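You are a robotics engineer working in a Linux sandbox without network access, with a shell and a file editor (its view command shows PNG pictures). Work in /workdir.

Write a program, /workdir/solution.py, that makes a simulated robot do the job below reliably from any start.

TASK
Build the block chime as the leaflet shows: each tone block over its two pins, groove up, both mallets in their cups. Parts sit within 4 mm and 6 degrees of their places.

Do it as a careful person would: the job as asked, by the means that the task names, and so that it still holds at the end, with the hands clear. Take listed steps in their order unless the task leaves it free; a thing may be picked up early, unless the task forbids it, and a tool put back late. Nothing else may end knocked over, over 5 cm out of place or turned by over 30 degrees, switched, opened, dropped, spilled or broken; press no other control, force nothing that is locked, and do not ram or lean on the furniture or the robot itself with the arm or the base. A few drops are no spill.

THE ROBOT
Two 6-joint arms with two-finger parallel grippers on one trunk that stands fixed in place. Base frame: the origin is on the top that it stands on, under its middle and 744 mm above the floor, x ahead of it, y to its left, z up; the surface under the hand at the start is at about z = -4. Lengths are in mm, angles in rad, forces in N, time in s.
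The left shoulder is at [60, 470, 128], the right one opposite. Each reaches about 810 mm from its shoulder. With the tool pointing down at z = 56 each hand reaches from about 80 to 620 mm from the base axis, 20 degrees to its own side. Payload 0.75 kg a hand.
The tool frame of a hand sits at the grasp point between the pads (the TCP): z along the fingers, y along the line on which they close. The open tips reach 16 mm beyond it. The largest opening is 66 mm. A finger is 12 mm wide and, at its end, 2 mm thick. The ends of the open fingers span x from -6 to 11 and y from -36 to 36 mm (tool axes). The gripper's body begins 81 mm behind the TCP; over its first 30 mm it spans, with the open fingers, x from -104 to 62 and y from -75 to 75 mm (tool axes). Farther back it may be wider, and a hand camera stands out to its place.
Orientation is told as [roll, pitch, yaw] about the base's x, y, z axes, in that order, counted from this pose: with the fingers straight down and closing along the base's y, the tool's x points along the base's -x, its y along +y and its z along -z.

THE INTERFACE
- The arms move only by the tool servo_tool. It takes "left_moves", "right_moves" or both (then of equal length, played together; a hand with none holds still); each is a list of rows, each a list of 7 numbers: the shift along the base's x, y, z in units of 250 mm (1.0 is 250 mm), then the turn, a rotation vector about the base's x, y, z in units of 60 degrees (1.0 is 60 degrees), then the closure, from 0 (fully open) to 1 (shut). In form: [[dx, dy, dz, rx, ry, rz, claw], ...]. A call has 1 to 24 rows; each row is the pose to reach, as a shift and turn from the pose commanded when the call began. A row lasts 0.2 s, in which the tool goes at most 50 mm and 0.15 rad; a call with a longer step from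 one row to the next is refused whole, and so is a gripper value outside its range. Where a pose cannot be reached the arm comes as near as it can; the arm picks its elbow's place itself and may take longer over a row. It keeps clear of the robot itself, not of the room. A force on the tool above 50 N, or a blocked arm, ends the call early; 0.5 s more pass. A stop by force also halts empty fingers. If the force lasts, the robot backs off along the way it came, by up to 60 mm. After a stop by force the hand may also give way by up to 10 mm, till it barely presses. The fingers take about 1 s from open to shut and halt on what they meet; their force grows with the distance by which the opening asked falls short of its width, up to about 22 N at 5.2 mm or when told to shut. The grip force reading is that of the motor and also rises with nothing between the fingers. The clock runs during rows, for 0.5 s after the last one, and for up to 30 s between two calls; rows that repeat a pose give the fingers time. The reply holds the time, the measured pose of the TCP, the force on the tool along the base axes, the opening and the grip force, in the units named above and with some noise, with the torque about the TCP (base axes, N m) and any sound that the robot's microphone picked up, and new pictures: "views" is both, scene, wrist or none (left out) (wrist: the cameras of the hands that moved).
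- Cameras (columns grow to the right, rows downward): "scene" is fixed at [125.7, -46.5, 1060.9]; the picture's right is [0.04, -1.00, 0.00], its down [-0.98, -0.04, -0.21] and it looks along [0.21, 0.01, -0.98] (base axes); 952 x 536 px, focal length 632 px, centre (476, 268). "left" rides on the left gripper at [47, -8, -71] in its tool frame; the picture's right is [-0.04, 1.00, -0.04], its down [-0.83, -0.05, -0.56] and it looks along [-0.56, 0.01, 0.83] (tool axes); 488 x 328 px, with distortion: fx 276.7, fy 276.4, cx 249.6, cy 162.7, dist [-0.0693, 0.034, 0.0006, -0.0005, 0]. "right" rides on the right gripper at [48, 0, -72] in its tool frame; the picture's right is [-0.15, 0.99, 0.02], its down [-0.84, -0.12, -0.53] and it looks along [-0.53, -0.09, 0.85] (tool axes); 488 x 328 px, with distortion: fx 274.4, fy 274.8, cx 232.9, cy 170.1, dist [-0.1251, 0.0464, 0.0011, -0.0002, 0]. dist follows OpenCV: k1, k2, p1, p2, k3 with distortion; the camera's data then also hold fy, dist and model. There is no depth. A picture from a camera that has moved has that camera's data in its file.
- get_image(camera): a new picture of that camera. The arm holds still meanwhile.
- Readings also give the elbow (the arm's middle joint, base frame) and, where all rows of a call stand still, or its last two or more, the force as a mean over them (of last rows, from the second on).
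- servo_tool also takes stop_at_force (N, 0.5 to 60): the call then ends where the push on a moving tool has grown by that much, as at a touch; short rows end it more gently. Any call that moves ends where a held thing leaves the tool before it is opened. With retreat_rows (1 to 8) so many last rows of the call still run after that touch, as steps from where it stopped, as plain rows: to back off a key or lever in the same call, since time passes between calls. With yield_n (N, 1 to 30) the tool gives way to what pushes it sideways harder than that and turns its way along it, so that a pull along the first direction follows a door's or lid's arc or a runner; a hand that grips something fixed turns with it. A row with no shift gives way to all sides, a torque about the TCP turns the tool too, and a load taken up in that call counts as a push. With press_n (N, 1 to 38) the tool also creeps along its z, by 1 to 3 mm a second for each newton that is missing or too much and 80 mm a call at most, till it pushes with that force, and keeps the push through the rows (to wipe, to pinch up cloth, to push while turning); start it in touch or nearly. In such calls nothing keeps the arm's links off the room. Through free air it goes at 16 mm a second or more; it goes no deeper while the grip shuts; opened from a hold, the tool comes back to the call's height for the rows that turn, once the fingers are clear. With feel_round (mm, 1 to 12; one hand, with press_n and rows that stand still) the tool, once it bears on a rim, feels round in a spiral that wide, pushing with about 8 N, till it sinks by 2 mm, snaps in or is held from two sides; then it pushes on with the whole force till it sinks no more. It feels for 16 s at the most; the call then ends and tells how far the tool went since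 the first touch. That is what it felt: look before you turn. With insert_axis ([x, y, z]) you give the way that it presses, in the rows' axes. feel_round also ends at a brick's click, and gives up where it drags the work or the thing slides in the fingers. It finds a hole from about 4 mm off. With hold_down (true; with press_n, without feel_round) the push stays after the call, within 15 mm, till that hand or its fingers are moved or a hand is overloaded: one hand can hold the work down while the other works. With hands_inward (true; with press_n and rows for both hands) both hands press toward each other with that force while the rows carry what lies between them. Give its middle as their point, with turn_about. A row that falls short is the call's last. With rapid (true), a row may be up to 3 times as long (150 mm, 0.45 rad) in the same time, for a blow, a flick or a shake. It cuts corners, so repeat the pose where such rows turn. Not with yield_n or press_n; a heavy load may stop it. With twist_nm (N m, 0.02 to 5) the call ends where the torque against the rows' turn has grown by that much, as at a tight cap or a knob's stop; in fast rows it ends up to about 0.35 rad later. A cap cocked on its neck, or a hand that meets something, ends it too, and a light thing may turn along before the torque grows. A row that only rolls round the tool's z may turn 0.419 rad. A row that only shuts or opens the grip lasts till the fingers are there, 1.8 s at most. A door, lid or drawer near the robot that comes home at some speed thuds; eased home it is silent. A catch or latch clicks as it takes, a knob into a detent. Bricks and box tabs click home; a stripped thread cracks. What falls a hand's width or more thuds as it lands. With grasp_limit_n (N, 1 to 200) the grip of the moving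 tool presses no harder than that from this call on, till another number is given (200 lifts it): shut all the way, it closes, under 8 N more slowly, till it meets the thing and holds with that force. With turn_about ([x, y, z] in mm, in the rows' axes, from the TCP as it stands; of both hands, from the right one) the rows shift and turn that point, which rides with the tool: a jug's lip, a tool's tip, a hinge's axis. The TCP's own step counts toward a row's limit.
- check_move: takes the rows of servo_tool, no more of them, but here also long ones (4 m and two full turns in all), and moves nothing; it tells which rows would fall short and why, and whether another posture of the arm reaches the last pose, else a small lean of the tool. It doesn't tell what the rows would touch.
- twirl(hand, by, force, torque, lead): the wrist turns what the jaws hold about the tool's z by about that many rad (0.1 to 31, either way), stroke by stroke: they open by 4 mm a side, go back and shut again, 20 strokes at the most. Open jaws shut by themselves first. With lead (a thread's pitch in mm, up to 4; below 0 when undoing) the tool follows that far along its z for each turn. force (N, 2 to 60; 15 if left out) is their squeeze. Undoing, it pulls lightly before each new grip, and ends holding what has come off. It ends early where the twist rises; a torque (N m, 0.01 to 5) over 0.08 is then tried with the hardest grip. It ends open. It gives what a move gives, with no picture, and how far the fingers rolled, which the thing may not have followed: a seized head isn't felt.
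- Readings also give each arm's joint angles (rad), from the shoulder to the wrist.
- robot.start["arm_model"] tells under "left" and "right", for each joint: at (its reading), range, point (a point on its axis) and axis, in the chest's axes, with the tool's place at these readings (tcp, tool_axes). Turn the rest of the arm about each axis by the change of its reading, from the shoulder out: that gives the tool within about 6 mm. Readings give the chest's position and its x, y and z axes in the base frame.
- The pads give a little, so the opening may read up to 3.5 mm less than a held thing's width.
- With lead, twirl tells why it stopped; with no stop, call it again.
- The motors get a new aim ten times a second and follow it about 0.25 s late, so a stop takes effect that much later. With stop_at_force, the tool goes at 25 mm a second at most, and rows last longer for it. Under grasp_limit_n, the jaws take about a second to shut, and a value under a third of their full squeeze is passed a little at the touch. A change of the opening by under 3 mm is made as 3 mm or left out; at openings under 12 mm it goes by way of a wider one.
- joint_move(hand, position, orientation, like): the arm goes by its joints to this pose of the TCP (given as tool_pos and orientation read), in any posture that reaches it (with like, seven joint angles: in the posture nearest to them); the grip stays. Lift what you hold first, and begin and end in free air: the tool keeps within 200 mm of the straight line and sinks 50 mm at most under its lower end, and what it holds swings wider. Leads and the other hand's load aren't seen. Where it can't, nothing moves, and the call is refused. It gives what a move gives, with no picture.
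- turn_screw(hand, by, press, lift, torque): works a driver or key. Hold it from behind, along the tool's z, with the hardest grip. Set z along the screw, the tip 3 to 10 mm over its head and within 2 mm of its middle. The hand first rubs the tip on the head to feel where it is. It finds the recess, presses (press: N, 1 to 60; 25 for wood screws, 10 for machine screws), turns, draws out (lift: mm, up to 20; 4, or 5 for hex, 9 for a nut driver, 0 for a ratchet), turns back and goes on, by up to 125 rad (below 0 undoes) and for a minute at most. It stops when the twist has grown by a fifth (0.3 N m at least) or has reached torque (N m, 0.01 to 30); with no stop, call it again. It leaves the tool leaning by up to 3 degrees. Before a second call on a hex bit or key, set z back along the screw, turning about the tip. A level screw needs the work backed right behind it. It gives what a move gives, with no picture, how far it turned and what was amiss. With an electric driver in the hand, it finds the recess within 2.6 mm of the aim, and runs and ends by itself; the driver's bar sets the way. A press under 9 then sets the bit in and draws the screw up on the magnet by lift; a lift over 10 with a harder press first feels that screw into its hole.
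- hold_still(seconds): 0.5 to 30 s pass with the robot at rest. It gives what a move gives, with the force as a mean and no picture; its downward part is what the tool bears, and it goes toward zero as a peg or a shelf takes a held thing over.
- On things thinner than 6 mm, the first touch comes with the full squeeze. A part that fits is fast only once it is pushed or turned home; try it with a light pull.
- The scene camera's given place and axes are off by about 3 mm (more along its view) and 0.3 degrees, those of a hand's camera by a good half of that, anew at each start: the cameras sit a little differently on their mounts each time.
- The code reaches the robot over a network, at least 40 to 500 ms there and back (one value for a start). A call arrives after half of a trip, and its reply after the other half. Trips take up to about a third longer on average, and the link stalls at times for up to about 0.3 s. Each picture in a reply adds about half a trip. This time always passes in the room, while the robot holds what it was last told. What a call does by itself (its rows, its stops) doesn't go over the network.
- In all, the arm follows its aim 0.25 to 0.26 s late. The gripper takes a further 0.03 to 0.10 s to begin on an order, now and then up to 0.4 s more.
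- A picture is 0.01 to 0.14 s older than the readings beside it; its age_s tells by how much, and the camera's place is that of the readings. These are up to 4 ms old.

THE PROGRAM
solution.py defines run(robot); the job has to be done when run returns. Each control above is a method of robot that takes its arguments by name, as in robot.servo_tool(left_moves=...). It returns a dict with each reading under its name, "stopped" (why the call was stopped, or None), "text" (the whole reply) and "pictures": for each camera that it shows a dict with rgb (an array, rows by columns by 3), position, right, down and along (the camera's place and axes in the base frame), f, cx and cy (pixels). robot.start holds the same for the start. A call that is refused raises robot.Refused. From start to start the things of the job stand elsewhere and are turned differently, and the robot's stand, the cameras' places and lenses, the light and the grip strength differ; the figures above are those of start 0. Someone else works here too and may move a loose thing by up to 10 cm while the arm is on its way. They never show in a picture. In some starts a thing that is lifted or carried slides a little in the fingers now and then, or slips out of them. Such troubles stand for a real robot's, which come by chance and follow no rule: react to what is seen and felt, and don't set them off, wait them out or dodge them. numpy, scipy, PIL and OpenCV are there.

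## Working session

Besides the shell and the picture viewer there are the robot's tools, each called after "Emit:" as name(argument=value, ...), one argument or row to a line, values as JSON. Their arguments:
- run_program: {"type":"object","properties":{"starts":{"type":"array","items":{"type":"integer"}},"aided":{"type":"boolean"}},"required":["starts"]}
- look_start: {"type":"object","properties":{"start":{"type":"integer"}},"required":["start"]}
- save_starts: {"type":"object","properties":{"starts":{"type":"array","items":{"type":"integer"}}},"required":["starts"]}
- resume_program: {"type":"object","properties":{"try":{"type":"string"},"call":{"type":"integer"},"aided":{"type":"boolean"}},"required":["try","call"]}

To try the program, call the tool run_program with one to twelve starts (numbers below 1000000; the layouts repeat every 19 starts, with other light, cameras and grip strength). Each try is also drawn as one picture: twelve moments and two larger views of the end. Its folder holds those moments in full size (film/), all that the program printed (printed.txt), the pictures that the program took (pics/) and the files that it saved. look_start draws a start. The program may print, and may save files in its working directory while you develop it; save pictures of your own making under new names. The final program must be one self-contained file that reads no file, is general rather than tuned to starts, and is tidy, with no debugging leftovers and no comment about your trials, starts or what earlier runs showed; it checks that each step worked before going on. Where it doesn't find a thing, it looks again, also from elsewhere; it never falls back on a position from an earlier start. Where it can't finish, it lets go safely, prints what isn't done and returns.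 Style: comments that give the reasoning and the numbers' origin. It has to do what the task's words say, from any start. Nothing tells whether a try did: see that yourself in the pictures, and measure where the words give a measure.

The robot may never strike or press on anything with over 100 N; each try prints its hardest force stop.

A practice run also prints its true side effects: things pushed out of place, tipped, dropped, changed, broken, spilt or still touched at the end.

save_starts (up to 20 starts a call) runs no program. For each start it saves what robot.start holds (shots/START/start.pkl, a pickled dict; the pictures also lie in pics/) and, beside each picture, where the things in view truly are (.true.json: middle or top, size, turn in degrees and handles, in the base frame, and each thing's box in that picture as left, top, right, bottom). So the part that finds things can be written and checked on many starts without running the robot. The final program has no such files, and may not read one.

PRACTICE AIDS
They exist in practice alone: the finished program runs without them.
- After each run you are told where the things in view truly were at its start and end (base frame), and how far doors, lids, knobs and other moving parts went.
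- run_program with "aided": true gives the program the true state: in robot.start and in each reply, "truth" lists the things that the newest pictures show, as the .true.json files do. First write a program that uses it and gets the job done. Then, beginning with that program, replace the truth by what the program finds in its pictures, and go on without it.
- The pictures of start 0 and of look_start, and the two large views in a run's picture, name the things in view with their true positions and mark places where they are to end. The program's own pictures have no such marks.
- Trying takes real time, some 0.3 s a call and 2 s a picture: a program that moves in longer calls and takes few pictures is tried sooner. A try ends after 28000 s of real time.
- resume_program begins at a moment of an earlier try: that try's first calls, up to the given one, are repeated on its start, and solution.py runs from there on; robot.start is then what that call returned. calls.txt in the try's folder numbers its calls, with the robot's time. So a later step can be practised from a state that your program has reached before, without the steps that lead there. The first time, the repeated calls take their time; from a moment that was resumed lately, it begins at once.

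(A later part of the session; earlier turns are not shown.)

```bash
cd /workdir && W=170 ./lg 024:9 0 100
```

```text
[1] travel right (280.0,-680.0,280.0 y-40.1 t0.0) room 18.00 ends 30.00 30.00 3 305.90
[4] travel left (330.0,500.0,280.0 y0.0 t0.0) room 18.00 ends 30.00 30.00 3 286.90
[7] leaflet 0.47 [544. -68.] 444
[7] leaflet 0.32 [488. 596.] 412
[8] cand base 0.64 (381.6,-101.6,0.0 y99.6 t0.0) s 1.053 97/97
[8] cand base 0.54 (400.0,-128.4,0.0 y99.4 t0.0) s 1.005 31/96![0.04]
[8] cand base 0.53 (379.2,-56.5,0.0 y99.5 t0.0) s 1.012 39/94![0.25]
[8] cand base 0.51 (388.5,-86.0,0.0 y-69.2 t0.0) s 1.008 37/166![0.18, 0.11]
[8] cand base 0.51 (398.9,-130.5,0.0 y-69.3 t0.0) s 1.015 39/168![0.08, 0.18]
[9] travel right (329.0,-161.9,215.0 y48.9 t0.0) room 18.00 ends 30.00 30.00 3 281.10
[12] look right
[12] cand base 0.60 (388.0,-121.6,-0.0 y99.5 t0.0) s 0.957 41/77![1.0, 0.07]
[12] cand base 0.58 (399.7,-164.7,-0.0 y-74.2 t0.0) s 0.998 17/140![0.16, 0.21]
[12] cand base 0.56 (385.8,-133.2,0.0 y-71.2 t0.0) s 1.039 26/125![0.14, 0.1]
[12] cand base 0.55 (399.5,-147.7,0.0 y99.3 t0.0) s 1.008 22/107![0.19, 0.05]
[12] cand base 0.55 (387.7,-104.6,-0.0 y-70.5 t0.0) s 0.987 31/163![0.18, 0.2]
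[13] travel right (418.7,-172.5,215.0 y117.6 t0.0) room 18.00 ends 30.00 30.00 1 215.00
[15] look right
[15] cand base 0.49 (383.1,-101.0,0.0 y99.8 t0.0) s 1.027 113/118
[15] cand base 0.49 (381.4,-53.2,0.0 y99.1 t0.0) s 1.01 60/122![0.22]
[15] cand base 0.47 (358.8,56.7,-0.0 y86.4 t0.0) s 0.997 12/163![0.04, 0.25]
[15] cand base 0.46 (335.1,400.2,-0.0 y-170.8 t0.0) s 0.986 15/106![0.15, 0.47]
[15] cand base 0.45 (311.5,374.9,-0.0 y5.6 t0.0) s 0.971 21/128![0.63, 0.2]
[16] travel right (262.3,-342.6,215.0 y32.2 t0.0) room 18.00 ends 30.00 30.00 3 215.00
[18] look right
[18] cand base 0.46 (423.4,-173.9,-0.0 y62.4 t0.0) s 0.971 18/185![0.12, 0.1]
[18] cand base 0.44 (395.5,-220.9,-0.0 y61.8 t0.0) s 0.994 7/143![0.04, 0.1]
[18] cand base 0.42 (422.9,-213.1,-0.0 y-133.7 t0.0) s 0.98 10/173![0.13, 0.07]
[18] cand base 0.42 (438.0,-193.3,-0.0 y60.6 t0.0) s 1.0 8/152![0.15, 0.04]
[18] cand base 0.42 (398.8,-111.8,-0.0 y98.9 t0.0) s 0.954 59/76
[19] cand base 0.55 (382.9,-98.8,0.0 y99.7 t0.0) s 1.037 93/97
[19] cand base 0.50 (380.0,-56.0,0.0 y99.5 t0.0) s 1.007 39/94![0.28]
[19] cand base 0.46 (390.6,-86.1,-0.0 y-69.2 t0.0) s 0.986 38/166![0.28, 0.06]
[19] cand base 0.45 (374.3,-33.3,-0.0 y99.6 t0.0) s 0.996 39/94![0.28]
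[19] cand base 0.42 (391.9,-111.6,0.0 y99.4 t0.0) s 1.033 41/97![0.19]
[20] travel right (425.4,-328.8,215.0 y21.1 t0.0) room 18.00 ends 30.00 30.00 3 221.03
[22] look right
[22] cand base 0.36 (414.4,-186.1,-0.0 y-82.2 t0.0) s 0.988 10/100![0.14]
[22] cand base 0.35 (411.5,-192.0,0.0 y99.8 t0.0) s 1.0 2/26![0.09]
[22] cand base 0.35 (427.6,-194.5,-0.0 y-79.6 t0.0) s 0.955 6/85![0.11]
[22] cand base 0.34 (421.4,-163.3,-0.0 y95.0 t0.0) s 0.995 2/13!
[22] cand base 0.34 (417.8,-145.9,0.0 y85.1 t0.0) s 1.017 2/35![0.09]
[23] cand base 0.58 (385.7,-91.3,0.0 y99.7 t0.0) s 0.999 71/97
[23] cand base 0.52 (378.8,-57.3,0.0 y99.4 t0.0) s 1.018 37/94![0.22]
[23] cand base 0.47 (374.1,-33.7,-0.0 y99.6 t0.0) s 0.998 39/94![0.28]
[23] cand base 0.44 (372.2,-85.3,-0.0 y-95.6 t0.0) s 0.971 10/104![0.28, 0.27]
[23] cand base 0.44 (381.3,-102.6,0.0 y99.3 t0.0) s 1.066 92/97
[24] travel right (203.0,-372.9,215.0 y114.4 t0.0) room 18.00 ends 30.00 30.00 3 215.00
[26] look right
[26] cand base 0.44 (381.5,-269.5,-0.0 y-149.7 t0.0) s 0.992 9/115![0.38, 0.12]
[26] cand base 0.42 (411.6,-237.7,-0.0 y41.1 t0.0) s 0.995 7/92![0.09, 0.31]
[26] cand base 0.42 (372.2,-280.6,-0.0 y-149.1 t0.0) s 0.967 7/142![0.14, 0.06]
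[26] cand base 0.41 (420.6,-232.2,-0.0 y-149.6 t0.0) s 0.975 9/166![0.06]
[26] cand base 0.40 (383.7,-260.2,-0.0 y40.4 t0.0) s 0.993 7/78![0.14, 0.21]
[27] cand base 0.63 (381.8,-101.4,0.0 y99.6 t0.0) s 1.055 97/97
[27] cand base 0.53 (379.9,-56.6,0.0 y99.5 t0.0) s 1.011 38/94![0.25]
[27] cand base 0.52 (400.0,-128.4,0.0 y99.4 t0.0) s 1.005 31/95![0.04]
[27] cand base 0.51 (391.0,-87.3,-0.0 y-69.2 t0.0) s 0.988 38/166![0.28, 0.11]
[27] cand base 0.51 (400.3,-131.5,0.0 y-69.3 t0.0) s 1.006 38/168![0.08, 0.18]
[28] travel right (250.0,-470.0,215.0 y0.0 t0.0) room 18.00 ends 30.00 30.00 1 215.00
[30] look right
[31] cand base 0.63 (382.8,-103.2,0.0 y99.5 t0.0) s 1.059 97/97
[31] cand base 0.53 (400.0,-128.4,0.0 y99.4 t0.0) s 1.005 31/96![0.04]
[31] cand base 0.53 (379.5,-56.6,0.0 y99.5 t0.0) s 1.012 38/94![0.25]
[31] cand base 0.51 (390.4,-86.1,-0.0 y-69.2 t0.0) s 0.985 39/166![0.28, 0.06]
[31] cand base 0.51 (399.0,-130.7,0.0 y-69.3 t0.0) s 1.015 38/168![0.08, 0.18]
[32] travel right (420.0,-470.0,215.0 y0.0 t0.0) room 18.00 ends 30.00 30.00 3 216.52
[34] look right
[35] cand base 0.63 (382.1,-102.4,0.0 y99.6 t0.0) s 1.054 97/97
[35] cand base 0.53 (400.0,-128.4,0.0 y99.4 t0.0) s 1.005 31/95![0.04]
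[35] cand base 0.53 (379.3,-56.6,0.0 y99.5 t0.0) s 1.013 37/94![0.22]
[35] cand base 0.51 (386.8,-87.4,0.0 y-69.2 t0.0) s 1.02 42/166![0.28, 0.11]
[35] cand base 0.50 (400.9,-131.5,0.0 y-69.2 t0.0) s 1.005 38/168![0.08, 0.14]
[36] travel right (203.3,-397.3,215.0 y-114.6 t0.0) room 18.00 ends 30.00 30.00 3 215.00
[39] look right
[39] cand base 0.41 (164.7,-247.8,0.0 y155.0 t0.0) s 1.0 0/15!
[39] cand base 0.41 (185.5,-267.6,0.0 y150.0 t0.0) s 1.007 2/28!
[39] cand base 0.41 (166.4,-248.9,0.0 y-40.0 t0.0) s 1.0 0/16!
[39] cand base 0.41 (186.2,-269.8,0.0 y-39.8 t0.0) s 1.015 1/32!
[39] cand base 0.39 (143.1,-235.0,0.0 y155.0 t0.0) s 1.0 0/18!
[40] cand base 0.63 (382.0,-102.5,0.0 y99.6 t0.0) s 1.053 97/97
[40] cand base 0.53 (379.3,-56.8,0.0 y99.5 t0.0) s 1.014 36/94![0.19]
[40] cand base 0.53 (400.0,-128.4,0.0 y99.4 t0.0) s 1.005 31/96![0.04]
[40] cand base 0.51 (401.1,-125.9,-0.0 y-69.3 t0.0) s 0.99 35/168![0.08, 0.1]
[40] cand base 0.51 (392.3,-89.5,-0.0 y-69.3 t0.0) s 0.985 41/166![0.33, 0.06]
[41] travel right (280.2,-192.6,215.0 y51.5 t0.0) room 18.00 ends 30.00 30.00 3 219.58
[44] look right
[44] cand base 0.58 (369.3,-44.7,0.0 y98.7 t0.0) s 1.013 75/121![0.14, 0.49]
[44] cand base 0.58 (360.7,-69.3,0.0 y95.9 t0.0) s 1.019 63/123![0.1, 0.64]
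[44] cand base 0.58 (380.8,-125.8,-0.0 y95.4 t0.0) s 0.998 17/156![0.28, 0.14]
[44] cand base 0.55 (380.1,-120.1,-0.0 y-92.2 t0.0) s 0.98 56/165![0.14, 0.08]
[44] cand base 0.53 (382.5,-164.7,-0.0 y-91.8 t0.0) s 0.988 65/160![0.13, 0.28]
[45] cand base 0.40 (324.3,356.4,-0.0 y8.7 t0.0) s 0.979 28/148![0.3]
[45] cand base 0.39 (324.7,345.1,0.0 y-177.0 t0.0) s 1.001 24/182![0.49, 0.12]
[45] cand base 0.37 (350.6,350.6,-0.0 y-174.1 t0.0) s 0.963 17/164![0.08, 0.14]
[45] cand base 0.37 (348.4,343.7,0.0 y5.4 t0.0) s 1.056 10/161![0.1]
[45] cand base 0.35 (329.5,337.5,0.0 y-147.1 t0.0) s 1.006 15/203![0.28, 0.06]
[46] travel right (436.7,-178.9,215.0 y37.7 t0.0) room 18.00 ends 30.00 30.00 3 215.00
[48] look right
[48] cand base 0.46 (390.8,-113.3,0.0 y-51.5 t0.0) s 1.019 3/79![0.08]
[48] cand base 0.45 (406.1,-117.9,-0.0 y119.2 t0.0) s 0.991 2/74![0.21, 0.06]
[48] cand base 0.44 (430.1,-103.8,-0.0 y-65.4 t0.0) s 0.99 3/115![0.12, 0.09]
[48] cand base 0.44 (406.8,-95.3,0.0 y117.9 t0.0) s 1.011 3/38![0.09, 0.69]
[48] cand base 0.42 (393.5,-77.7,-0.0 y-70.6 t0.0) s 0.997 9/85![0.04]
[49] cand base 0.47 (381.7,-102.8,0.0 y99.6 t0.0) s 1.054 89/97
[49] cand base 0.44 (379.8,-52.7,0.0 y98.4 t0.0) s 0.998 26/95![0.21]
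[49] cand base 0.42 (372.0,-25.5,0.0 y98.8 t0.0) s 1.012 20/95![0.1]
[49] cand base 0.40 (324.1,356.8,-0.0 y8.5 t0.0) s 0.981 30/148![0.36]
[49] cand base 0.39 (376.4,32.5,-0.0 y87.1 t0.0) s 0.949 26/157![0.07, 0.51]
[50] travel right (145.4,-206.1,215.0 y72.1 t0.0) room 18.00 ends 30.00 30.00 3 215.00
[52] look right
[52] cand base 0.44 (396.2,67.6,-0.0 y-103.3 t0.0) s 0.962 17/143![0.28, 0.05]
[52] cand base 0.40 (358.2,20.8,-0.0 y-107.2 t0.0) s 0.993 11/132![0.33, 0.06]
[52] cand base 0.40 (394.2,114.5,-0.0 y-102.5 t0.0) s 0.999 17/151![0.18, 0.16]
[52] cand base 0.39 (382.2,69.9,-0.0 y70.2 t0.0) s 0.991 20/137![0.18, 0.49]
[52] cand base 0.38 (400.8,73.9,-0.0 y-132.2 t0.0) s 0.975 17/140![0.24, 0.11]
[53] cand base 0.63 (382.2,-102.5,0.0 y99.6 t0.0) s 1.054 97/97
[53] cand base 0.54 (400.0,-128.4,0.0 y99.4 t0.0) s 1.005 31/95![0.04]
[53] cand base 0.52 (379.7,-58.4,0.0 y99.4 t0.0) s 1.017 38/94![0.25]
[53] cand base 0.51 (399.1,-130.2,0.0 y-69.3 t0.0) s 1.014 37/168![0.08, 0.14]
[53] cand base 0.50 (388.6,-83.7,0.0 y-69.3 t0.0) s 1.01 39/166![0.33, 0.06]
[54] travel right (292.6,-30.7,215.0 y62.1 t0.0) room 18.00 ends 30.00 30.00 3 222.39
[56] look right
[56] cand base 0.57 (377.2,-80.8,0.0 y-69.1 t0.0) s 0.997 29/58![0.18, 0.54]
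[56] cand base 0.54 (358.3,-101.9,0.0 y97.7 t0.0) s 0.984 65/90[0.7]
[56] cand base 0.54 (385.1,-47.2,-0.0 y-70.3 t0.0) s 1.0 23/109![0.13, 0.09]
[56] cand base 0.50 (370.7,-60.3,0.0 y100.0 t0.0) s 1.0 32/93![0.22]
[56] cand base 0.48 (383.1,-21.6,-0.0 y-70.2 t0.0) s 0.982 24/123![0.26, 0.07]
[57] cand base 0.60 (382.5,-101.9,0.0 y99.3 t0.0) s 1.066 38/97![0.19]
[57] cand base 0.59 (389.5,-120.8,0.0 y99.3 t0.0) s 1.075 31/97![0.04]
[57] cand base 0.53 (395.9,-127.3,0.0 y-69.2 t0.0) s 1.041 40/168![0.23, 0.14]
[57] cand base 0.52 (386.9,-72.4,-0.0 y99.3 t0.0) s 0.986 39/96![0.13]
[57] cand base 0.47 (381.0,-128.0,-0.0 y-97.3 t0.0) s 0.993 5/103![0.08, 0.15]
[58] travel right (398.7,-77.4,215.0 y49.2 t0.0) room 18.00 ends 30.00 30.00 1 215.00
[60] look right
[60] cand base 0.43 (388.6,-57.6,-0.0 y110.9 t0.0) s 1.0 7/79![0.26, 0.23]
[60] cand base 0.43 (401.5,-56.3,0.0 y-53.4 t0.0) s 1.007 9/105![0.33, 0.04]
[60] cand base 0.42 (405.5,-41.5,-0.0 y133.3 t0.0) s 0.975 13/108![0.14, 0.4]
[60] cand base 0.40 (416.8,-86.8,-0.0 y-52.7 t0.0) s 1.001 7/105![0.17, 0.07]
[60] cand base 0.40 (428.2,-96.4,-0.0 y-55.1 t0.0) s 0.969 7/98![0.1, 0.18]
[61] cand base 0.41 (348.4,-194.0,-0.0 y-164.9 t0.0) s 0.971 26/103![1.0, 0.14]
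[61] cand base 0.40 (323.2,351.4,-0.0 y8.1 t0.0) s 0.994 25/150![0.35]
[61] cand base 0.39 (324.9,345.3,0.0 y-177.0 t0.0) s 1.0 26/182![0.49, 0.12]
[61] cand base 0.37 (355.5,-198.9,-0.0 y5.7 t0.0) s 0.949 9/96![0.27]
[61] cand base 0.37 (349.6,345.7,-0.0 y-176.9 t0.0) s 0.998 16/165![0.08, 0.14]
[62] travel right (153.1,-38.2,215.0 y77.8 t0.0) room 18.00 ends 30.00 30.00 3 215.00
[64] look right
[64] cand base 0.44 (375.3,6.3,0.0 y98.6 t0.0) s 0.993 50/99![0.18, 0.21]
[64] cand base 0.44 (247.8,385.5,-0.0 y7.9 t0.0) s 0.958 34/131![0.39]
[64] cand base 0.43 (367.6,-19.9,0.0 y99.3 t0.0) s 0.996 46/62![0.2]
[64] cand base 0.43 (395.0,-133.8,-0.0 y-91.9 t0.0) s 0.971 35/48
[64] cand base 0.42 (284.8,-49.6,-0.0 y175.3 t0.0) s 0.98 15/103![0.19, 0.18]
[65] cand base 0.63 (382.1,-102.5,0.0 y99.6 t0.0) s 1.054 97/97
[65] cand base 0.53 (400.0,-128.4,0.0 y99.4 t0.0) s 1.004 31/96![0.04]
[65] cand base 0.52 (378.6,-64.9,0.0 y99.4 t0.0) s 1.045 38/95![0.25]
[65] cand base 0.51 (400.8,-125.9,-0.0 y-69.3 t0.0) s 0.995 36/168![0.08, 0.1]
[65] cand base 0.51 (391.2,-86.4,-0.0 y-69.3 t0.0) s 0.988 41/166![0.33, 0.06]
[66] travel right (280.0,-680.0,280.0 y-40.1 t0.0) room 18.00 ends 30.00 30.00 3 280.00
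[69] travel left (272.4,265.5,215.0 y-43.9 t0.0) room 18.00 ends 30.00 30.00 3 283.20
[71] look left
[71] cand base 0.41 (426.0,-155.5,0.0 y97.5 t0.0) s 1.006 41/122![0.59]
[71] cand base 0.36 (422.0,-152.0,0.0 y-79.2 t0.0) s 0.998 26/64!
[71] cand base 0.36 (435.2,-137.2,-0.0 y101.9 t0.0) s 0.985 25/120![0.4]
[71] cand base 0.35 (436.1,-22.6,0.0 y-86.6 t0.0) s 0.969 21/153![0.44, 0.06]
[71] cand base 0.34 (410.9,-73.0,0.0 y-80.4 t0.0) s 1.0 10/65![0.3]
[72] cand base 0.63 (381.8,-102.4,0.0 y99.6 t0.0) s 1.054 97/97
[72] cand base 0.54 (400.0,-128.4,0.0 y99.4 t0.0) s 1.005 31/95![0.04]
[72] cand base 0.53 (379.2,-59.0,0.0 y99.4 t0.0) s 1.022 38/94![0.25]
[72] cand base 0.51 (389.9,-86.5,-0.0 y-69.2 t0.0) s 0.987 38/166![0.28, 0.06]
[72] cand base 0.51 (399.7,-131.1,0.0 y-69.3 t0.0) s 1.011 38/168![0.08, 0.14]
[73] travel left (431.1,250.7,215.0 y-30.6 t0.0) room 18.00 ends 30.00 30.00 3 215.00
[75] look left
[75] cand base 0.33 (623.7,185.7,0.0 y-28.9 t0.0) s 1.003 26/155![0.04, 0.1]
[75] cand base 0.31 (648.7,173.0,0.0 y-28.9 t0.0) s 0.999 27/154![0.04, 0.07]
[76] cand base 0.63 (382.8,-102.7,0.0 y99.6 t0.0) s 1.056 97/97
[76] cand base 0.54 (400.0,-128.4,0.0 y99.4 t0.0) s 1.005 31/95![0.04]
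[76] cand base 0.53 (379.3,-56.6,0.0 y99.5 t0.0) s 1.013 37/94![0.22]
[76] cand base 0.52 (390.3,-85.9,-0.0 y-69.3 t0.0) s 0.986 39/166![0.28, 0.06]
[76] cand base 0.52 (399.7,-131.4,0.0 y-69.3 t0.0) s 1.008 36/168![0.08, 0.14]
[77] travel left (330.0,500.0,280.0 y0.0 t0.0) room 18.00 ends 30.00 30.00 3 280.00
[79] travel right (142.4,39.2,215.0 y80.8 t0.0) room 14.36 ends 30.00 30.00 3 285.80
[83] look right
[83] cand base 0.37 (382.5,79.3,-0.0 y98.3 t0.0) s 0.966 29/58
[83] cand base 0.37 (378.8,52.8,-0.0 y98.0 t0.0) s 0.976 30/48
[83] cand base 0.36 (288.9,310.2,0.0 y-179.5 t0.0) s 1.0 18/159![0.03]
[83] cand base 0.36 (313.0,-30.6,-0.0 y14.9 t0.0) s 0.938 24/71![0.49]
[83] cand base 0.36 (282.4,363.2,-0.0 y8.3 t0.0) s 0.985 16/112![0.23, 0.26]
[84] cand base 0.63 (382.0,-102.9,0.0 y99.5 t0.0) s 1.058 97/97
[84] cand base 0.53 (400.0,-128.4,0.0 y99.4 t0.0) s 1.005 31/96![0.04]
[84] cand base 0.53 (379.2,-56.7,0.0 y99.5 t0.0) s 1.013 38/94![0.25]
[84] cand base 0.51 (390.4,-86.3,-0.0 y-69.2 t0.0) s 0.986 39/166![0.28, 0.06]
[84] cand base 0.51 (401.0,-125.8,-0.0 y-69.3 t0.0) s 0.994 36/168![0.08, 0.1]
[84] SETBACK the base was not found
[87] travel right (280.0,-680.0,280.0 y-40.1 t0.0) room 15.12 ends 30.00 30.00 3 280.00
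[91] leaflet 0.47 [544. -68.] 444
[91] leaflet 0.32 [488. 596.] 412
[92] cand base 0.64 (382.7,-103.0,0.0 y99.6 t0.0) s 1.058 97/97
[92] cand base 0.54 (400.0,-128.4,0.0 y99.4 t0.0) s 1.004 31/96![0.04]
[92] cand base 0.53 (379.2,-56.6,0.0 y99.5 t0.0) s 1.013 37/94![0.22]
[92] cand base 0.52 (390.4,-85.6,-0.0 y-69.2 t0.0) s 0.983 38/166![0.28, 0.06]
[92] cand base 0.51 (399.4,-130.7,0.0 y-69.3 t0.0) s 1.013 38/168![0.08, 0.14]
[93] travel right (329.8,-163.1,215.0 y48.7 t0.0) room 18.00 ends 30.00 30.00 3 286.00
[96] look right
[96] cand base 0.60 (387.3,-120.8,-0.0 y99.5 t0.0) s 0.961 40/73![1.0, 0.07]
[96] cand base 0.58 (411.4,-168.5,0.0 y-73.5 t0.0) s 1.006 16/142![0.16, 0.17]
[96] cand base 0.57 (386.4,-143.0,0.0 y-69.2 t0.0) s 1.01 27/159![0.16, 0.07]
[96] cand base 0.55 (398.6,-145.8,0.0 y99.2 t0.0) s 1.01 22/75![0.19, 0.07]
[96] cand base 0.54 (374.3,-102.0,0.0 y99.2 t0.0) s 1.042 96/102
[97] travel right (322.4,-162.8,215.0 y49.5 t0.0) room 18.00 ends 30.00 30.00 1 215.00
[99] look right bas:67/68
[100] travel right (281.8,-145.3,205.4 y-13.6 t17.2) room 18.00 ends 30.00 30.00 1 205.40
```

```bash
cd /workdir && sed -n 1,270p src/b_see.py
```

```text
# --------------------------------------------------------------------------- pictures

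CELL = 2.5                                  # mm per cell of a top view
AREA = (-20, 720, -720, 420)                # x and y limits of what the two arms can work on


def finger(gap, side):
    """Cross-sections of a finger in the tool's frame: a wedge, 11 x 2 mm at its end."""
    return np.array([[(x, side * (gap / 2 + y), z) for x in xs for y in ys] for z, xs, ys in [
        (16, (-4, 7), (0, 2)), (-20, (-19, 17), (2, 15)), (-45, (-27, 25), (4, 26)),
        (-62, (-30, 30), (4, 42))]])


class Picture:
    """One picture, its lens, and the place of its camera as the robot gives it."""

    def __init__(self, camera, data):
        self.camera = camera
        self.rgb = np.asarray(data["rgb"], np.float32)
        left, _, right = np.linalg.svd(np.array([data["right"], data["down"], data["along"]]).T)
        self.pose = shift(*data["position"])
        self.pose[:3, :3] = left @ right
        self.focal = np.array([data["f"], data.get("fy", data["f"])])
        self.centre = np.array([data["cx"], data["cy"]]) - 0.5      # pixel middles are whole
        self.distortion = data.get("dist", np.zeros(5))
        self.clear = np.zeros(self.rgb.shape[:2], np.uint8)         # where edges can be trusted
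        self.clear[4:-4, 4:-4] = 1

    def project(self, points):
        """Pixels of points that are given in the camera's frame."""
        u, v = np.moveaxis(points[..., :2] / np.maximum(points[..., 2:], 1), -1, 0).clip(-9, 9)
        k1, k2, p1, p2, _ = self.distortion
        r2 = np.minimum(u * u + v * v, 2)
        radial = 1 + k1 * r2 + k2 * r2 * r2
        return self.centre + self.focal * np.stack([
            u * radial + 2 * p1 * u * v + p2 * (r2 + 2 * u * u),
            v * radial + 2 * p2 * u * v + p1 * (r2 + 2 * v * v)], -1)

    def shows(self, pixels):
        column, row = np.moveaxis(pixels.round().astype(int), -1, 0)
        height, width = self.clear.shape
        return self.clear[row.clip(0, height - 1), column.clip(0, width - 1)] > 0

    def sample(self, pixels):
        return cv2.remap(self.rgb, pixels.astype(np.float32), None, cv2.INTER_LINEAR,
                         borderMode=cv2.BORDER_REPLICATE)

    def red_at(self, point):
        patch = point + np.array([[(x, y, 0) for x in (-5, 0, 5)] for y in (-5, 0, 5)])
        red, green, blue = np.median(self.sample(self.project(patch)), axis=(0, 1))
        return red > 1.7 * green and red > 1.4 * blue

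    def mask_fingers(self, mount, gap):
        for side in (-1, 1):
            sections = self.project(apply(inv(mount), finger(gap, side))).astype(np.int32)
            for pair in zip(sections, sections[1:]):
                hull = cv2.convexHull(np.vstack(pair))
                cv2.fillConvexPoly(self.clear, hull, 0)
                cv2.polylines(self.clear, [hull], True, 0, 9)

    def find_edges(self, pixels, normals, contrast, radius):
        """How many pixels along its normal each expected edge really lies (nan: not found).
        `contrast` is the expected step in log colour, `radius` how far to search."""
        steps = np.arange(-np.ceil(radius.max()) - 3.5, np.ceil(radius.max()) + 3.6, 0.5)
        lines = pixels[:, None] + steps[:, None] * normals[:, None]
        tangents = normals[:, None, ::-1] * (-1, 1)
        profile = np.mean([self.sample(lines + aside * tangents) for aside in (-0.8, 0, 0.8)], 0)
        steps = steps[4:-4]

        # Hue counts for more than brightness, so that shadows make poor matches.
        weights = contrast - 0.75 * contrast.mean(1, keepdims=True)
        weights /= (weights * contrast).sum(1, keepdims=True)
        logs = np.log(profile + 10)
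        match = ((logs[:, 8:] - logs[:, :-8]) * weights[:, None]).sum(2)

        # The cameras' tone curve drags blurred edges to their dark side; this power undoes it.
        light = 255 * (profile / 255) ** 1.5
        slope = norm(light[:, 6:-2] + light[:, 5:-3] - light[:, 3:-5] - light[:, 2:-6], axis=2) / 2
        peak = (slope >= np.roll(slope, 1, 1)) & (slope > np.roll(slope, -1, 1)) & (slope > 4)
        distance = abs(steps) / radius[:, None]
        usable = peak & (match > 0.18) & (distance <= 1) & self.shows(lines[:, 4:-4])
        best = (usable * np.minimum(match, 0.8) * (1 - distance / 2)).argmax(1)
        best = best.clip(2, len(steps) - 3)
        before, at, after = (slope[np.arange(len(best)), best + k] for k in (-2, 0, 2))
        fraction = (before - after) / np.minimum(2 * (before - 2 * at + after), -1e-6)
        return np.where(usable.any(1), steps[best] + fraction.clip(-0.5, 0.5), np.nan)

    def top_view(self, camera, height):
        """The level plane at that height, as log colours; columns along x, rows along y.
        Also which cells are in sight, and the place of the first cell."""
        x, y = np.meshgrid(np.arange(*AREA[:2], CELL), np.arange(*AREA[2:], CELL))
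        pixels = self.project(apply(inv(camera), np.dstack([x, y, np.full_like(x, height)])))
        shown = self.shows(pixels)
        left, top, width, depth = cv2.boundingRect(shown.astype(np.uint8))
        crop = np.s_[top:top + max(depth, 1), left:left + max(width, 1)]
        corner = np.array([x[top, left], y[top, left]])
        return np.log(self.sample(pixels[crop]) + 20), shown[crop], corner


def likely_places(picture, camera, part, lie, scale, count=5):
    """The poses at which the picture looks most like the part, lying as in the pose `lie`
    but anywhere on the table, by normalised correlation with a drawing of it from above."""
    middle, half = np.multiply(part.boxes[0], scale)
    face_height = apply(lie, middle)[2] + (0 if part in MALLETS else abs(lie[2, :3]) @ half)
    view, shown, corner = picture.top_view(camera, face_height)
    if not shown.any():
        return []
    view -= np.median(view[shown], axis=0)
    view[~shown] = 0

    # The drawing has a rim of table round it and is made three times too fine, then shrunk.
    extent = np.max([abs(lie[:3, :3]) @ (np.abs(c) + h) for c, h in part.boxes], 0) * scale + 8
    columns, rows = 2 * np.ceil(extent[:2] / CELL).astype(int) + 1
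    x, y = np.meshgrid(*[(np.arange(3 * n) - (3 * n - 1) / 2) * CELL / 3 for n in (columns, rows)])
    shape = Shape(apply(inv(lie), (0, 0, 5000)) / scale, lie[2, :3])
    part.draw(shape)
    ground = apply(inv(lie), np.c_[x.ravel(), y.ravel(), np.full(x.size, face_height)]) / scale
    palette = PALETTE.astype(np.float32)
    palette[GROOVE] = getattr(part, "colour", 0)
    drawing = palette[shape.cast(ground - shape.eye)[1]].reshape(*x.shape, 3)
    drawing = np.log(cv2.resize(drawing, (columns, rows), interpolation=cv2.INTER_AREA) + 20)

    size = int(max(norm(shown.shape), columns, rows)) + 2
    middle = (np.array(shown.shape[::-1]) - 1) / 2
    speckle = np.random.default_rng(0).normal(0, 0.04, (size, size, 3)).astype(np.float32)
    symmetric = abs(drawing - drawing[::-1, ::-1]).mean() < 0.01
    peaks = []
    for degrees in [0] if columns == rows else range(0, 180 if symmetric else 360, 5):
        warp = cv2.getRotationMatrix2D(tuple(middle), degrees, 1)
        warp[:, 2] += size / 2 - middle
        # The speckle keeps faint patterns on plain ground from scoring high.
        scores = cv2.matchTemplate(cv2.warpAffine(view, warp, (size, size)) + speckle, drawing,
                                   cv2.TM_CCOEFF_NORMED)
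        for _ in range(count):
            _, score, _, at = cv2.minMaxLoc(scores)
            cv2.circle(scores, at, 10, -1, -1)
            cell = cv2.invertAffineTransform(warp) @ (at[0] + columns // 2, at[1] + rows // 2, 1)
            peaks.append((score, shift(*corner + cell * CELL) @ turn(z=degrees * DEG) @ lie))
    places = []
    for score, pose in sorted(peaks, key=lambda peak: -peak[0]):
        apart = [offset(pose, other) for other in places]
        if score > 0.3 and all(norm(d[:3]) > 25 or norm(d[3:]) > 0.5 for d in apart):
            places.append(pose)
            DBG.ncc[pose.tobytes()] = score  #DBG
        if len(places) == count:
            break
    return places


def likely_stick(picture, camera, ball, scale):
    """The pose of a fallen mallet with its ball at that point in which the picture looks most
    like its stick: a line that is paler and yellower than both its sides, and then ends.
    One view allows two slopes; a stick that ends on the table gets the benefit of the doubt."""
    lowest = np.arccos((ball[2] / scale - STICK_RADIUS) / STICK_LENGTH)
    angles = np.array(list(itertools.product(np.arange(0, 360, 2) * DEG,
                                             np.arange(lowest, 122 * DEG, 7 * DEG))))
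    poses = [shift(*ball) @ turn(z=yaw) @ turn(x=slope) for yaw, slope in angles]
    probes = np.array([[(x, 0, -STICK_LENGTH * t) for t in np.arange(0.17, 1.14, 0.08)]
                       for x in (0, -7, 7)]).reshape(-1, 3) * scale
    pixels = picture.project(np.array([apply(inv(camera) @ pose, probes) for pose in poses]))
    paleness = (np.log(picture.sample(pixels) + 10) @ (1, 1, -1)).reshape(len(poses), 3, -1)
    ridge = ((paleness[:, 0] - paleness[:, 1:].max(1)) / 0.3).clip(0, 1)
    scores = ridge[:, :-2].sum(1) - ridge[:, -2:].sum(1) + 0.8 * (angles[:, 1] == lowest)
    return poses[scores.argmax()]


def find_leaflets(picture, camera):
    """Boxes round the leaflets that lean at the back of the tables: white sheets about
    420 x 325 mm at 55 degrees, found by the step in brightness along their borders."""
    slant = turn(y=-55 * DEG)
    along = np.linspace(0.05, 0.95, 10)
    border = np.array([(0, t - 0.5, 0) for t in along]
                      + [(0.55 * t, side / 2, 0) for side in (-1, 1) for t in along])
    inward = np.array([(9, 0, 0)] * 10 + [(0, 9, 0)] * 10 + [(0, -9, 0)] * 10)
    feet = np.array(list(itertools.product(range(440, 660, 8), range(-1100, 800, 8), [0])))
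    found = []
    for width, yaw in itertools.product(range(380, 480, 16), np.arange(-9, 10, 3) * DEG):
        sheet = turn(z=yaw) @ slant
        inner, outer = (picture.project(apply(inv(camera), feet[:, None] + apply(sheet, points)))
                        for points in (border * width + inward, border * width - inward))
        step = np.log((picture.sample(inner).min(2) + 10) / (picture.sample(outer).min(2) + 10))
        scores = (step.clip(-0.1, 0.5) * (picture.shows(inner) & picture.shows(outer))).mean(1)
        found += [(scores[i], shift(*feet[i]) @ sheet, width) for i in np.flatnonzero(scores > 0.22)]
    boxes = []
    for score, sheet, width in sorted(found, key=lambda entry: -entry[0]):
        half = np.array([0.39 * width, width / 2 + 5, 40])
        pose = sheet @ shift(half[0], 0, -half[2])
        if all(abs(pose[1, 3] - other[1, 3]) > 480 for other, _ in boxes):
            boxes.append((pose, half))
            DBG.log('leaflet', round(score, 2), sheet[:2, 3], width)  #DBG
    return boxes


# ------------------------------------------------------------------------ the estimate

def spread(mm, degrees):
    """Standard deviations of a pose; each argument is one number or one for each axis."""
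    return np.r_[np.ones(3) * mm, np.ones(3) * degrees * DEG]


class World:
    """A Kalman filter over the kit's scale, the table's height, the errors of the cameras
    and arms, and the poses of the parts."""

    def __init__(self):
        self.value, self.rows, self.cov = {}, {}, np.zeros((0, 0))
        self.known = []         # the parts whose place is known
        self.arms = {}
        self.set("scale", np.ones(1), [0.05])
        self.set("stand", np.array([0.0, 0.0, 4.0]), [0.1, 0.1, 6])
        self.set("scene", np.eye(4), spread((4, 4, 10), 0.4))
        for part in PARTS:
            self.set(part, np.eye(4), np.ones(6))
        self.shake()

    @property
    def scale(self):
        return self.value["scale"][0]

    def set(self, key, value, sigma):
        """Begin a quantity afresh, unrelated to all others."""
        if key not in self.rows:
            self.rows[key] = len(self.cov) + np.arange(len(sigma))
            self.cov = np.pad(self.cov, (0, len(sigma)))
        rows = self.rows[key]
        self.value[key] = value
        self.cov[rows, :] = self.cov[:, rows] = 0
        self.loosen(key, sigma)

    def loosen(self, key, sigma):
        self.cov[self.rows[key], self.rows[key]] += np.square(sigma)

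    def loosen_together(self, parts, mm, degrees):
        """These parts may have slid over the table as one piece."""
        motion = np.zeros((len(self.cov), 3))
        for part in parts:
            x, y = self.value[part][:2, 3] - self.value[parts[0]][:2, 3]
            motion[self.rows[part][[0, 1, 5]]] = [(1, 0, -y), (0, 1, x), (0, 0, 1)]
        motion *= (mm, mm, degrees * DEG)
        self.cov += motion @ motion.T

    def shake(self):
        """Allow each picture a small error of its own: what the model of an arm leaves out."""
        self.set("shake", np.eye(4), spread(0.2, 0.05))

    def suppose(self, picture, part, pose, sigma, tool=None):
        """Enter a part at a pose that was worked out from this picture's camera, and so shares
        the camera's errors.  If a tool holds it, `sigma` is along that tool's axes; if not,
        its height is given, and the errors slide it along the line of sight."""
        self.set(part, pose, sigma)
        rows, mixing, shared = self.rows[part], np.eye(len(self.cov)), self.camera_slopes(picture)
        sight = pose[:3, 3] - self.camera(picture)[:3, 3]
        shared[:3] += np.cross(shared[3:].T, sight).T
        if tool is None:
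            rise = -shared[2]
            rise[self.rows["scale"]] += pose[2, 3] / self.scale
            mixing[rows[:3], rows[2]] = sight / min(sight[2], -20)
            shared[:3] += np.outer(mixing[rows[:3], rows[2]], rise)
            shared[3:5] = 0
        else:
            mixing[np.ix_(rows, rows)] = np.kron(np.eye(2), tool[:3, :3])
        mixing[rows] += shared
        self.cov = mixing @ self.cov @ mixing.T
        if part not in self.known:
            self.known.append(part)

    def forget(self, part):
        if part in self.known:
            self.known.remove(part)
```

```bash
cd /workdir && sed -n 270,530p src/b_see.py
```

```text
    def stepped(self, step, keys):
        """The values after a step in the filter's coordinates."""
        value = dict(self.value)
        for key in keys:
            old, change = value[key], step[self.rows[key]]
            value[key] = nudge(old, change) if old.ndim == 2 else old + change
        return value

    def camera(self, picture, value=None):
        """Where the picture was really taken from."""
        value = value or self.value
        if picture.camera == "scene":
            return shift(*value["stand"]) @ picture.pose @ value["scene"] @ value["shake"]
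        return self.arms[picture.camera].camera(picture.pose, value) @ value["shake"]

    def camera_slopes(self, picture):
        """How the camera's pose changes with each of the filter's coordinates."""
        keys = ["scene"] if picture.camera == "scene" else self.arms[picture.camera].keys
        here, slopes = self.camera(picture), np.zeros((6, len(self.cov)))
        for key in keys + ["stand", "shake"]:
            for row in self.rows[key]:
                value = self.stepped(1e-3 * (np.arange(len(self.cov)) == row), [key])
                slopes[:, row] = offset(self.camera(picture, value), here) / 1e-3
        return slopes

    def expected_edges(self, picture, value, parts):
        """The edge points of these parts that the picture should show: the index of the part,
        the point in its frame, whether its edge runs across the part, whether that edge is
        a bold one, its pixel, the edge's normal there and the step in colour across it."""
        scale, from_world = value["scale"][0], inv(self.camera(picture, value))
        drawn, found = [], []
        for part in self.known:
            pose = from_world @ value[part]
            shape = Shape(inv(pose)[:3, 3] / scale, value[part][2, :3],
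                          any(arm.part is part for arm in self.arms.values()))
            part.draw(shape)
            edges = np.vstack(shape.edges)
            points = apply(pose, edges[:, :3] * scale)
            pixels = picture.project(points)
            shown = picture.shows(pixels)
            if shown.any():
                drawn.append((shape, pose, pixels.min(0) - 40, pixels.max(0) + 40))
            if part in parts:
                ahead = picture.project(points + 0.1 * edges[:, 3:] @ pose[:3, :3].T) - pixels
                found.append(np.c_[np.full(len(edges), parts.index(part)), edges[:, :4], points,
                                   pixels, ahead[:, 1], -ahead[:, 0]][shown])
        owner, local, along, points, pixels, normals = np.split(np.vstack(found), [1, 4, 5, 8, 10], 1)
        normals = normals / (norm(normals, axis=1, keepdims=True) + 1e-12)

        # One ray at the edge tells whether it is hidden, two on each side what colours meet.
        aside = np.c_[normals / picture.focal, np.zeros(len(points))] * points[:, 2:]
        rays = points + np.array([0, -2, -0.7, 0.7, 2])[:, None, None] * aside
        nearest, seen = np.full(rays.shape[:2], np.inf), np.full(rays.shape[:2], TABLE)
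        for shape, pose, low, high in drawn:
            near = ((pixels > low) & (pixels < high)).all(1)
            depth, material = shape.cast(rays[:, near].reshape(-1, 3) @ pose[:3, :3] / scale)
            closer = depth.reshape(5, -1) < nearest[:, near]
            seen[:, near] = np.where(closer, material.reshape(5, -1), seen[:, near])
            nearest[:, near] = np.minimum(depth.reshape(5, -1), nearest[:, near])
        keep = (((1 - nearest[0]) * norm(points, axis=1) < 1)
                & (seen[1] == seen[2]) & (seen[2] != seen[3]) & (seen[3] == seen[4]))
        contrast = np.log((PALETTE[seen[3]] + 10) / (PALETTE[seen[2]] + 10))
        bold = ~np.isin(seen[2:4], (DOWEL, PIN)).any(0)
        return [column[keep] for column in (owner[:, 0].astype(int), local, abs(along[:, 0]) < 0.7,
                                            bold, pixels, normals, contrast)]

    def edge_slopes(self, picture, value, camera_slopes, parts, owner, local, normals):
        """The edge points' pixels, and how far along its normal each moves with each of the
        filter's coordinates."""
        camera, scale = self.camera(picture, value), value["scale"][0]
        poses = np.array([value[part] for part in parts])[owner]
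        arms = np.einsum("nij,nj->ni", poses[:, :3, :3], local * scale)
        sight = arms + poses[:, :3, 3] - camera[:3, 3]
        points = sight @ camera[:3, :3]
        across = normals * picture.focal / points[:, 2:]
        gradient = np.c_[across, -(across * points[:, :2]).sum(1) / points[:, 2]] @ camera[:3, :3].T
        slopes = -np.c_[gradient, np.cross(sight, gradient)] @ camera_slopes
        columns = np.array([self.rows[part] for part in parts])[owner]
        np.put_along_axis(slopes, columns, np.c_[gradient, np.cross(arms, gradient)], 1)
        slopes[:, self.rows["scale"][0]] = (gradient * arms).sum(1) / scale
        return picture.project(points), slopes

    def match(self, picture, parts, step=None):
        """Fit the estimate to the edges of these parts, without taking the result over.

        Edges are first sought as far off as the uncertainty allows, then ever closer.
        Gives the step to the new values, their covariance and a Sighting for each part."""
        step = np.zeros(len(self.cov)) if step is None else step
        prior, camera_slopes = inv(self.cov), self.camera_slopes(picture)
        value = self.stepped(step, self.rows)
        for narrowing in 0.6 ** np.arange(7):
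            owner, local, across, bold, pixels, normals, contrast = self.expected_edges(
                picture, value, parts)
            if not len(owner):
                return 0 * step, self.cov, {part: Sighting(owner, owner) for part in parts}
            geometry = camera_slopes, parts, owner, local, normals
            slopes = self.edge_slopes(picture, value, *geometry)[1]
            doubt = np.sqrt((slopes @ self.cov * slopes).sum(1))
            radius = np.maximum(2.5, narrowing * np.minimum(2.5 * doubt + 2, 30))
            shifts = picture.find_edges(pixels, normals, contrast, radius)
            found = ~np.isnan(shifts)
            edges = pixels + np.nan_to_num(shifts)[:, None] * normals
            for tightening in (2, 3, 4, 5):
                pixels, slopes = self.edge_slopes(picture, value, *geometry)
                miss = ((edges - pixels) * normals).sum(1)
                width = radius / tightening
                # An edge is found to 0.1 px, but neighbours share their errors: count 0.7 px.
                weighted = slopes.T * (found / (1 + (miss / width) ** 2) ** 2 / (2 * width ** 2))
                information = prior + weighted @ slopes
                step = np.linalg.solve(information, weighted @ (miss + slopes @ step))
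                value = self.stepped(step, self.rows)
            if radius.max() <= 2.5 and narrowing < 1:
                break
        agrees, cov = found & (abs(miss) < 0.8), inv(information)
        DBG.edges = pixels, edges, found, agrees, owner, local, miss, normals  #DBG
        inner = np.array([part.ends_from for part in parts])[owner]
        end = across * np.sign(local[:, 0]) * (abs(local[:, 0]) > inner)
        return step, (cov + cov.T) / 2, {
            part: Sighting(agrees[bold & (owner == i)], end[bold & (owner == i)])
            for i, part in enumerate(parts)}

    def observe(self, picture, chime):
        """Learn from the parts that a hand's picture shows where they are expected; gives a
        Sighting for each.  `chime` lists the base and the parts that sit on it."""
        def hits(fit):
            return sum(sighting.hits for sighting in fit[2].values())

        parts = list(self.known)
        if not parts:
            return {}
        result = self.match(picture, parts)
        # A wrist not yet measured may point further off than edges are sought.
        rows = self.rows[picture.camera, "joints"][3:5]
        if self.cov[rows, rows].max() > (1.5 * DEG) ** 2:
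            for guess in itertools.product((-4 * DEG, 4 * DEG), repeat=2):
                step = np.zeros(len(self.cov))
                step[rows] = guess
                result = max(result, self.match(picture, parts, step), key=hits)
        if any(result[2][part].count >= 15 and result[2][part].worst < 0.6 for part in chime):
            firm = self.cov.copy()
            self.loosen_together(chime, 4, 1.5)     # it may have been pushed a little
            pushed = self.match(picture, parts)
            if hits(pushed) > 1.05 * hits(result) + 28:     # more than one shadowed edge gives
                DBG.log('   pushed', hits(result), hits(pushed), pushed[0][self.rows[BASE]] / spread(1, 1))  #DBG
                result = pushed
            else:
                self.cov = firm
        step, cov, sightings = result
        fitting = [part for part in parts if sightings[part].fits]
        if any(sighting.confirmed for sighting in sightings.values()):
            if any(sighting.count and not sighting.fits for sighting in sightings.values()):
                step, cov, again = self.match(picture, fitting, step)
                sightings.update(again)
            self.value, self.cov = self.stepped(step, self.rows), cov
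        for mallet in set(MALLETS) & set(parts):
            if sightings[mallet].count:
                self.loosen(mallet, spread(1, 0))       # it stands loosely in its socket
        return sightings

    def mistaken(self, picture, part, value):
        """Whether a like part on the same line of sight would account for the same edges."""
        place = middle_of(part, value)
        sight = place - self.camera(picture, value)[:3, 3]
        return any(norm(np.cross(middle_of(other, value) - place, sight)) < 10 * norm(sight)
                   and (part in MALLETS or abs(value[other][:3, 0] @ value[part][:3, 0]) > 0.98)
                   for other in self.known if other is not part and type(other) is type(part))

    def search(self, picture, part, guesses, taken, along=()):
        """Take over the guess at a part's pose that the picture bears out best, outside the
        boxes `taken`.  Each guess is a pose and its uncertainty; the parts `along` would have
        moved with it.  Gives whether it was found, and the places worth a better look."""
        before, best, leads = (self.value, self.cov, self.known), None, []
        # The shares of edges that must be found, and that end the search.  Round things are
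        # faint on their shaded side.
        needed, enough = (0.5, 0.5) if part in MALLETS else (0.68, 0.8)
        for pose, sigma in guesses:
            self.value, self.cov, self.known = (state.copy() for state in before)
            if along:
                motion = pose @ inv(self.value[part])
                self.value.update({other: motion @ self.value[other] for other in (part, *along)})
                self.loosen_together([part, *along], sigma[0], sigma[5] / DEG)
            else:
                self.suppose(picture, part, pose, sigma)
            step, cov, sightings = self.match(picture, [part, *along])
            value, sighting = self.stepped(step, self.rows), sightings[part]
            DBG.cand(part, pose, value, sighting)  #DBG
            place = middle_of(part, value)
            buried = min(place[2], clearance(place[None], taken)) < 5
            share = min(sighting.worst, sightings.get(BASE, sighting).worst)
            if (share < needed or not sighting.confirmed or buried
                    or self.mistaken(picture, part, value)):
                continue
            # A bar must show both its ends; a ball must be red, as round things abound.
            if (picture.red_at(apply(inv(self.camera(picture, value)), place)) if part in MALLETS
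                    else len(sighting.shares) == 2):
                best, needed = (value, cov, self.known), share + 0.07
                if share > enough:
                    break
            elif share > enough and part not in MALLETS:
                leads.append(place[:2])
        self.value, self.cov, self.known = best or before
        return (True, [self.value[part][:2, 3]]) if best else (False, leads)


class Sighting:
    """How well a picture bears out the bold edges expected of one part.  A bar slid along
    itself, or one of another length, still fits at its long sides, so the edges that run
    across it are also judged on their own, for each `end` (-1 or 1) of it; an end with few
    points in sight gets the benefit of the doubt."""

    def __init__(self, agrees, end):
        self.count, self.hits = len(agrees), int(agrees.sum())
        self.share, self.evidence = self.hits / max(self.count, 1), 2 * self.hits - self.count
        ends = [agrees[end == side] for side in (-1, 1)]
        self.shares = [(each.sum() + 1.5) / (len(each) + 1.5) for each in ends if len(each) >= 5]
        self.worst = min([self.share] + self.shares)
        self.fits = self.worst >= 0.45
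        self.confirmed = self.fits and self.hits >= 15
        self.refuted = self.worst < 0.35 and self.count >= 20


def middle_of(part, value):
    return apply(value[part], (0, 0, 0 if part in MALLETS else part.half[2]))


def resting(bar, degrees, scale):
    """The pose of a bar that is rolled so far about its length and touches the table."""
    roll, half = turn(x=degrees * DEG), bar.half * scale
    return shift(z=abs(roll[2, :3]) @ half) @ roll @ shift(z=-half[2])


def likely_poses(picture, camera, part, scale, fallen):
    """Guesses at a part's pose, each with its uncertainty.  It waits flat on the table, or a
    mallet upright in its holder, whose floor is 5 mm thick.  Once fallen it may be on another
    face, and may lean on something or lie on top of the chime."""
    flat, loose = spread((4, 4, 0.3), (0.1, 0.1, 3)), spread((5, 5, 12), (7, 7, 3))

    def places(lie):
        return likely_places(picture, camera, part, lie, scale)

    if part in MALLETS:
        for pose in places(shift(z=(STICK_LENGTH + 5) * scale)):
            yield pose, spread((4, 4, 1.5), (2, 2, 1))
        for height in (0, 20, 50) * fallen:
            for ball in places(shift(z=BALL_RADIUS * scale + height)):
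                if picture.red_at(apply(inv(camera), ball[:3, 3])):
                    yield (likely_stick(picture, camera, ball[:3, 3], scale),
                           loose if height else spread((4, 4, 0.5), 3))
    else:
        for height, roll in itertools.product((0, 10, 42), part.rolls) if fallen else [(0, 0)]:
            for pose in places(shift(z=height) @ resting(part, roll, scale)):
                yield pose, loose if height else flat
```

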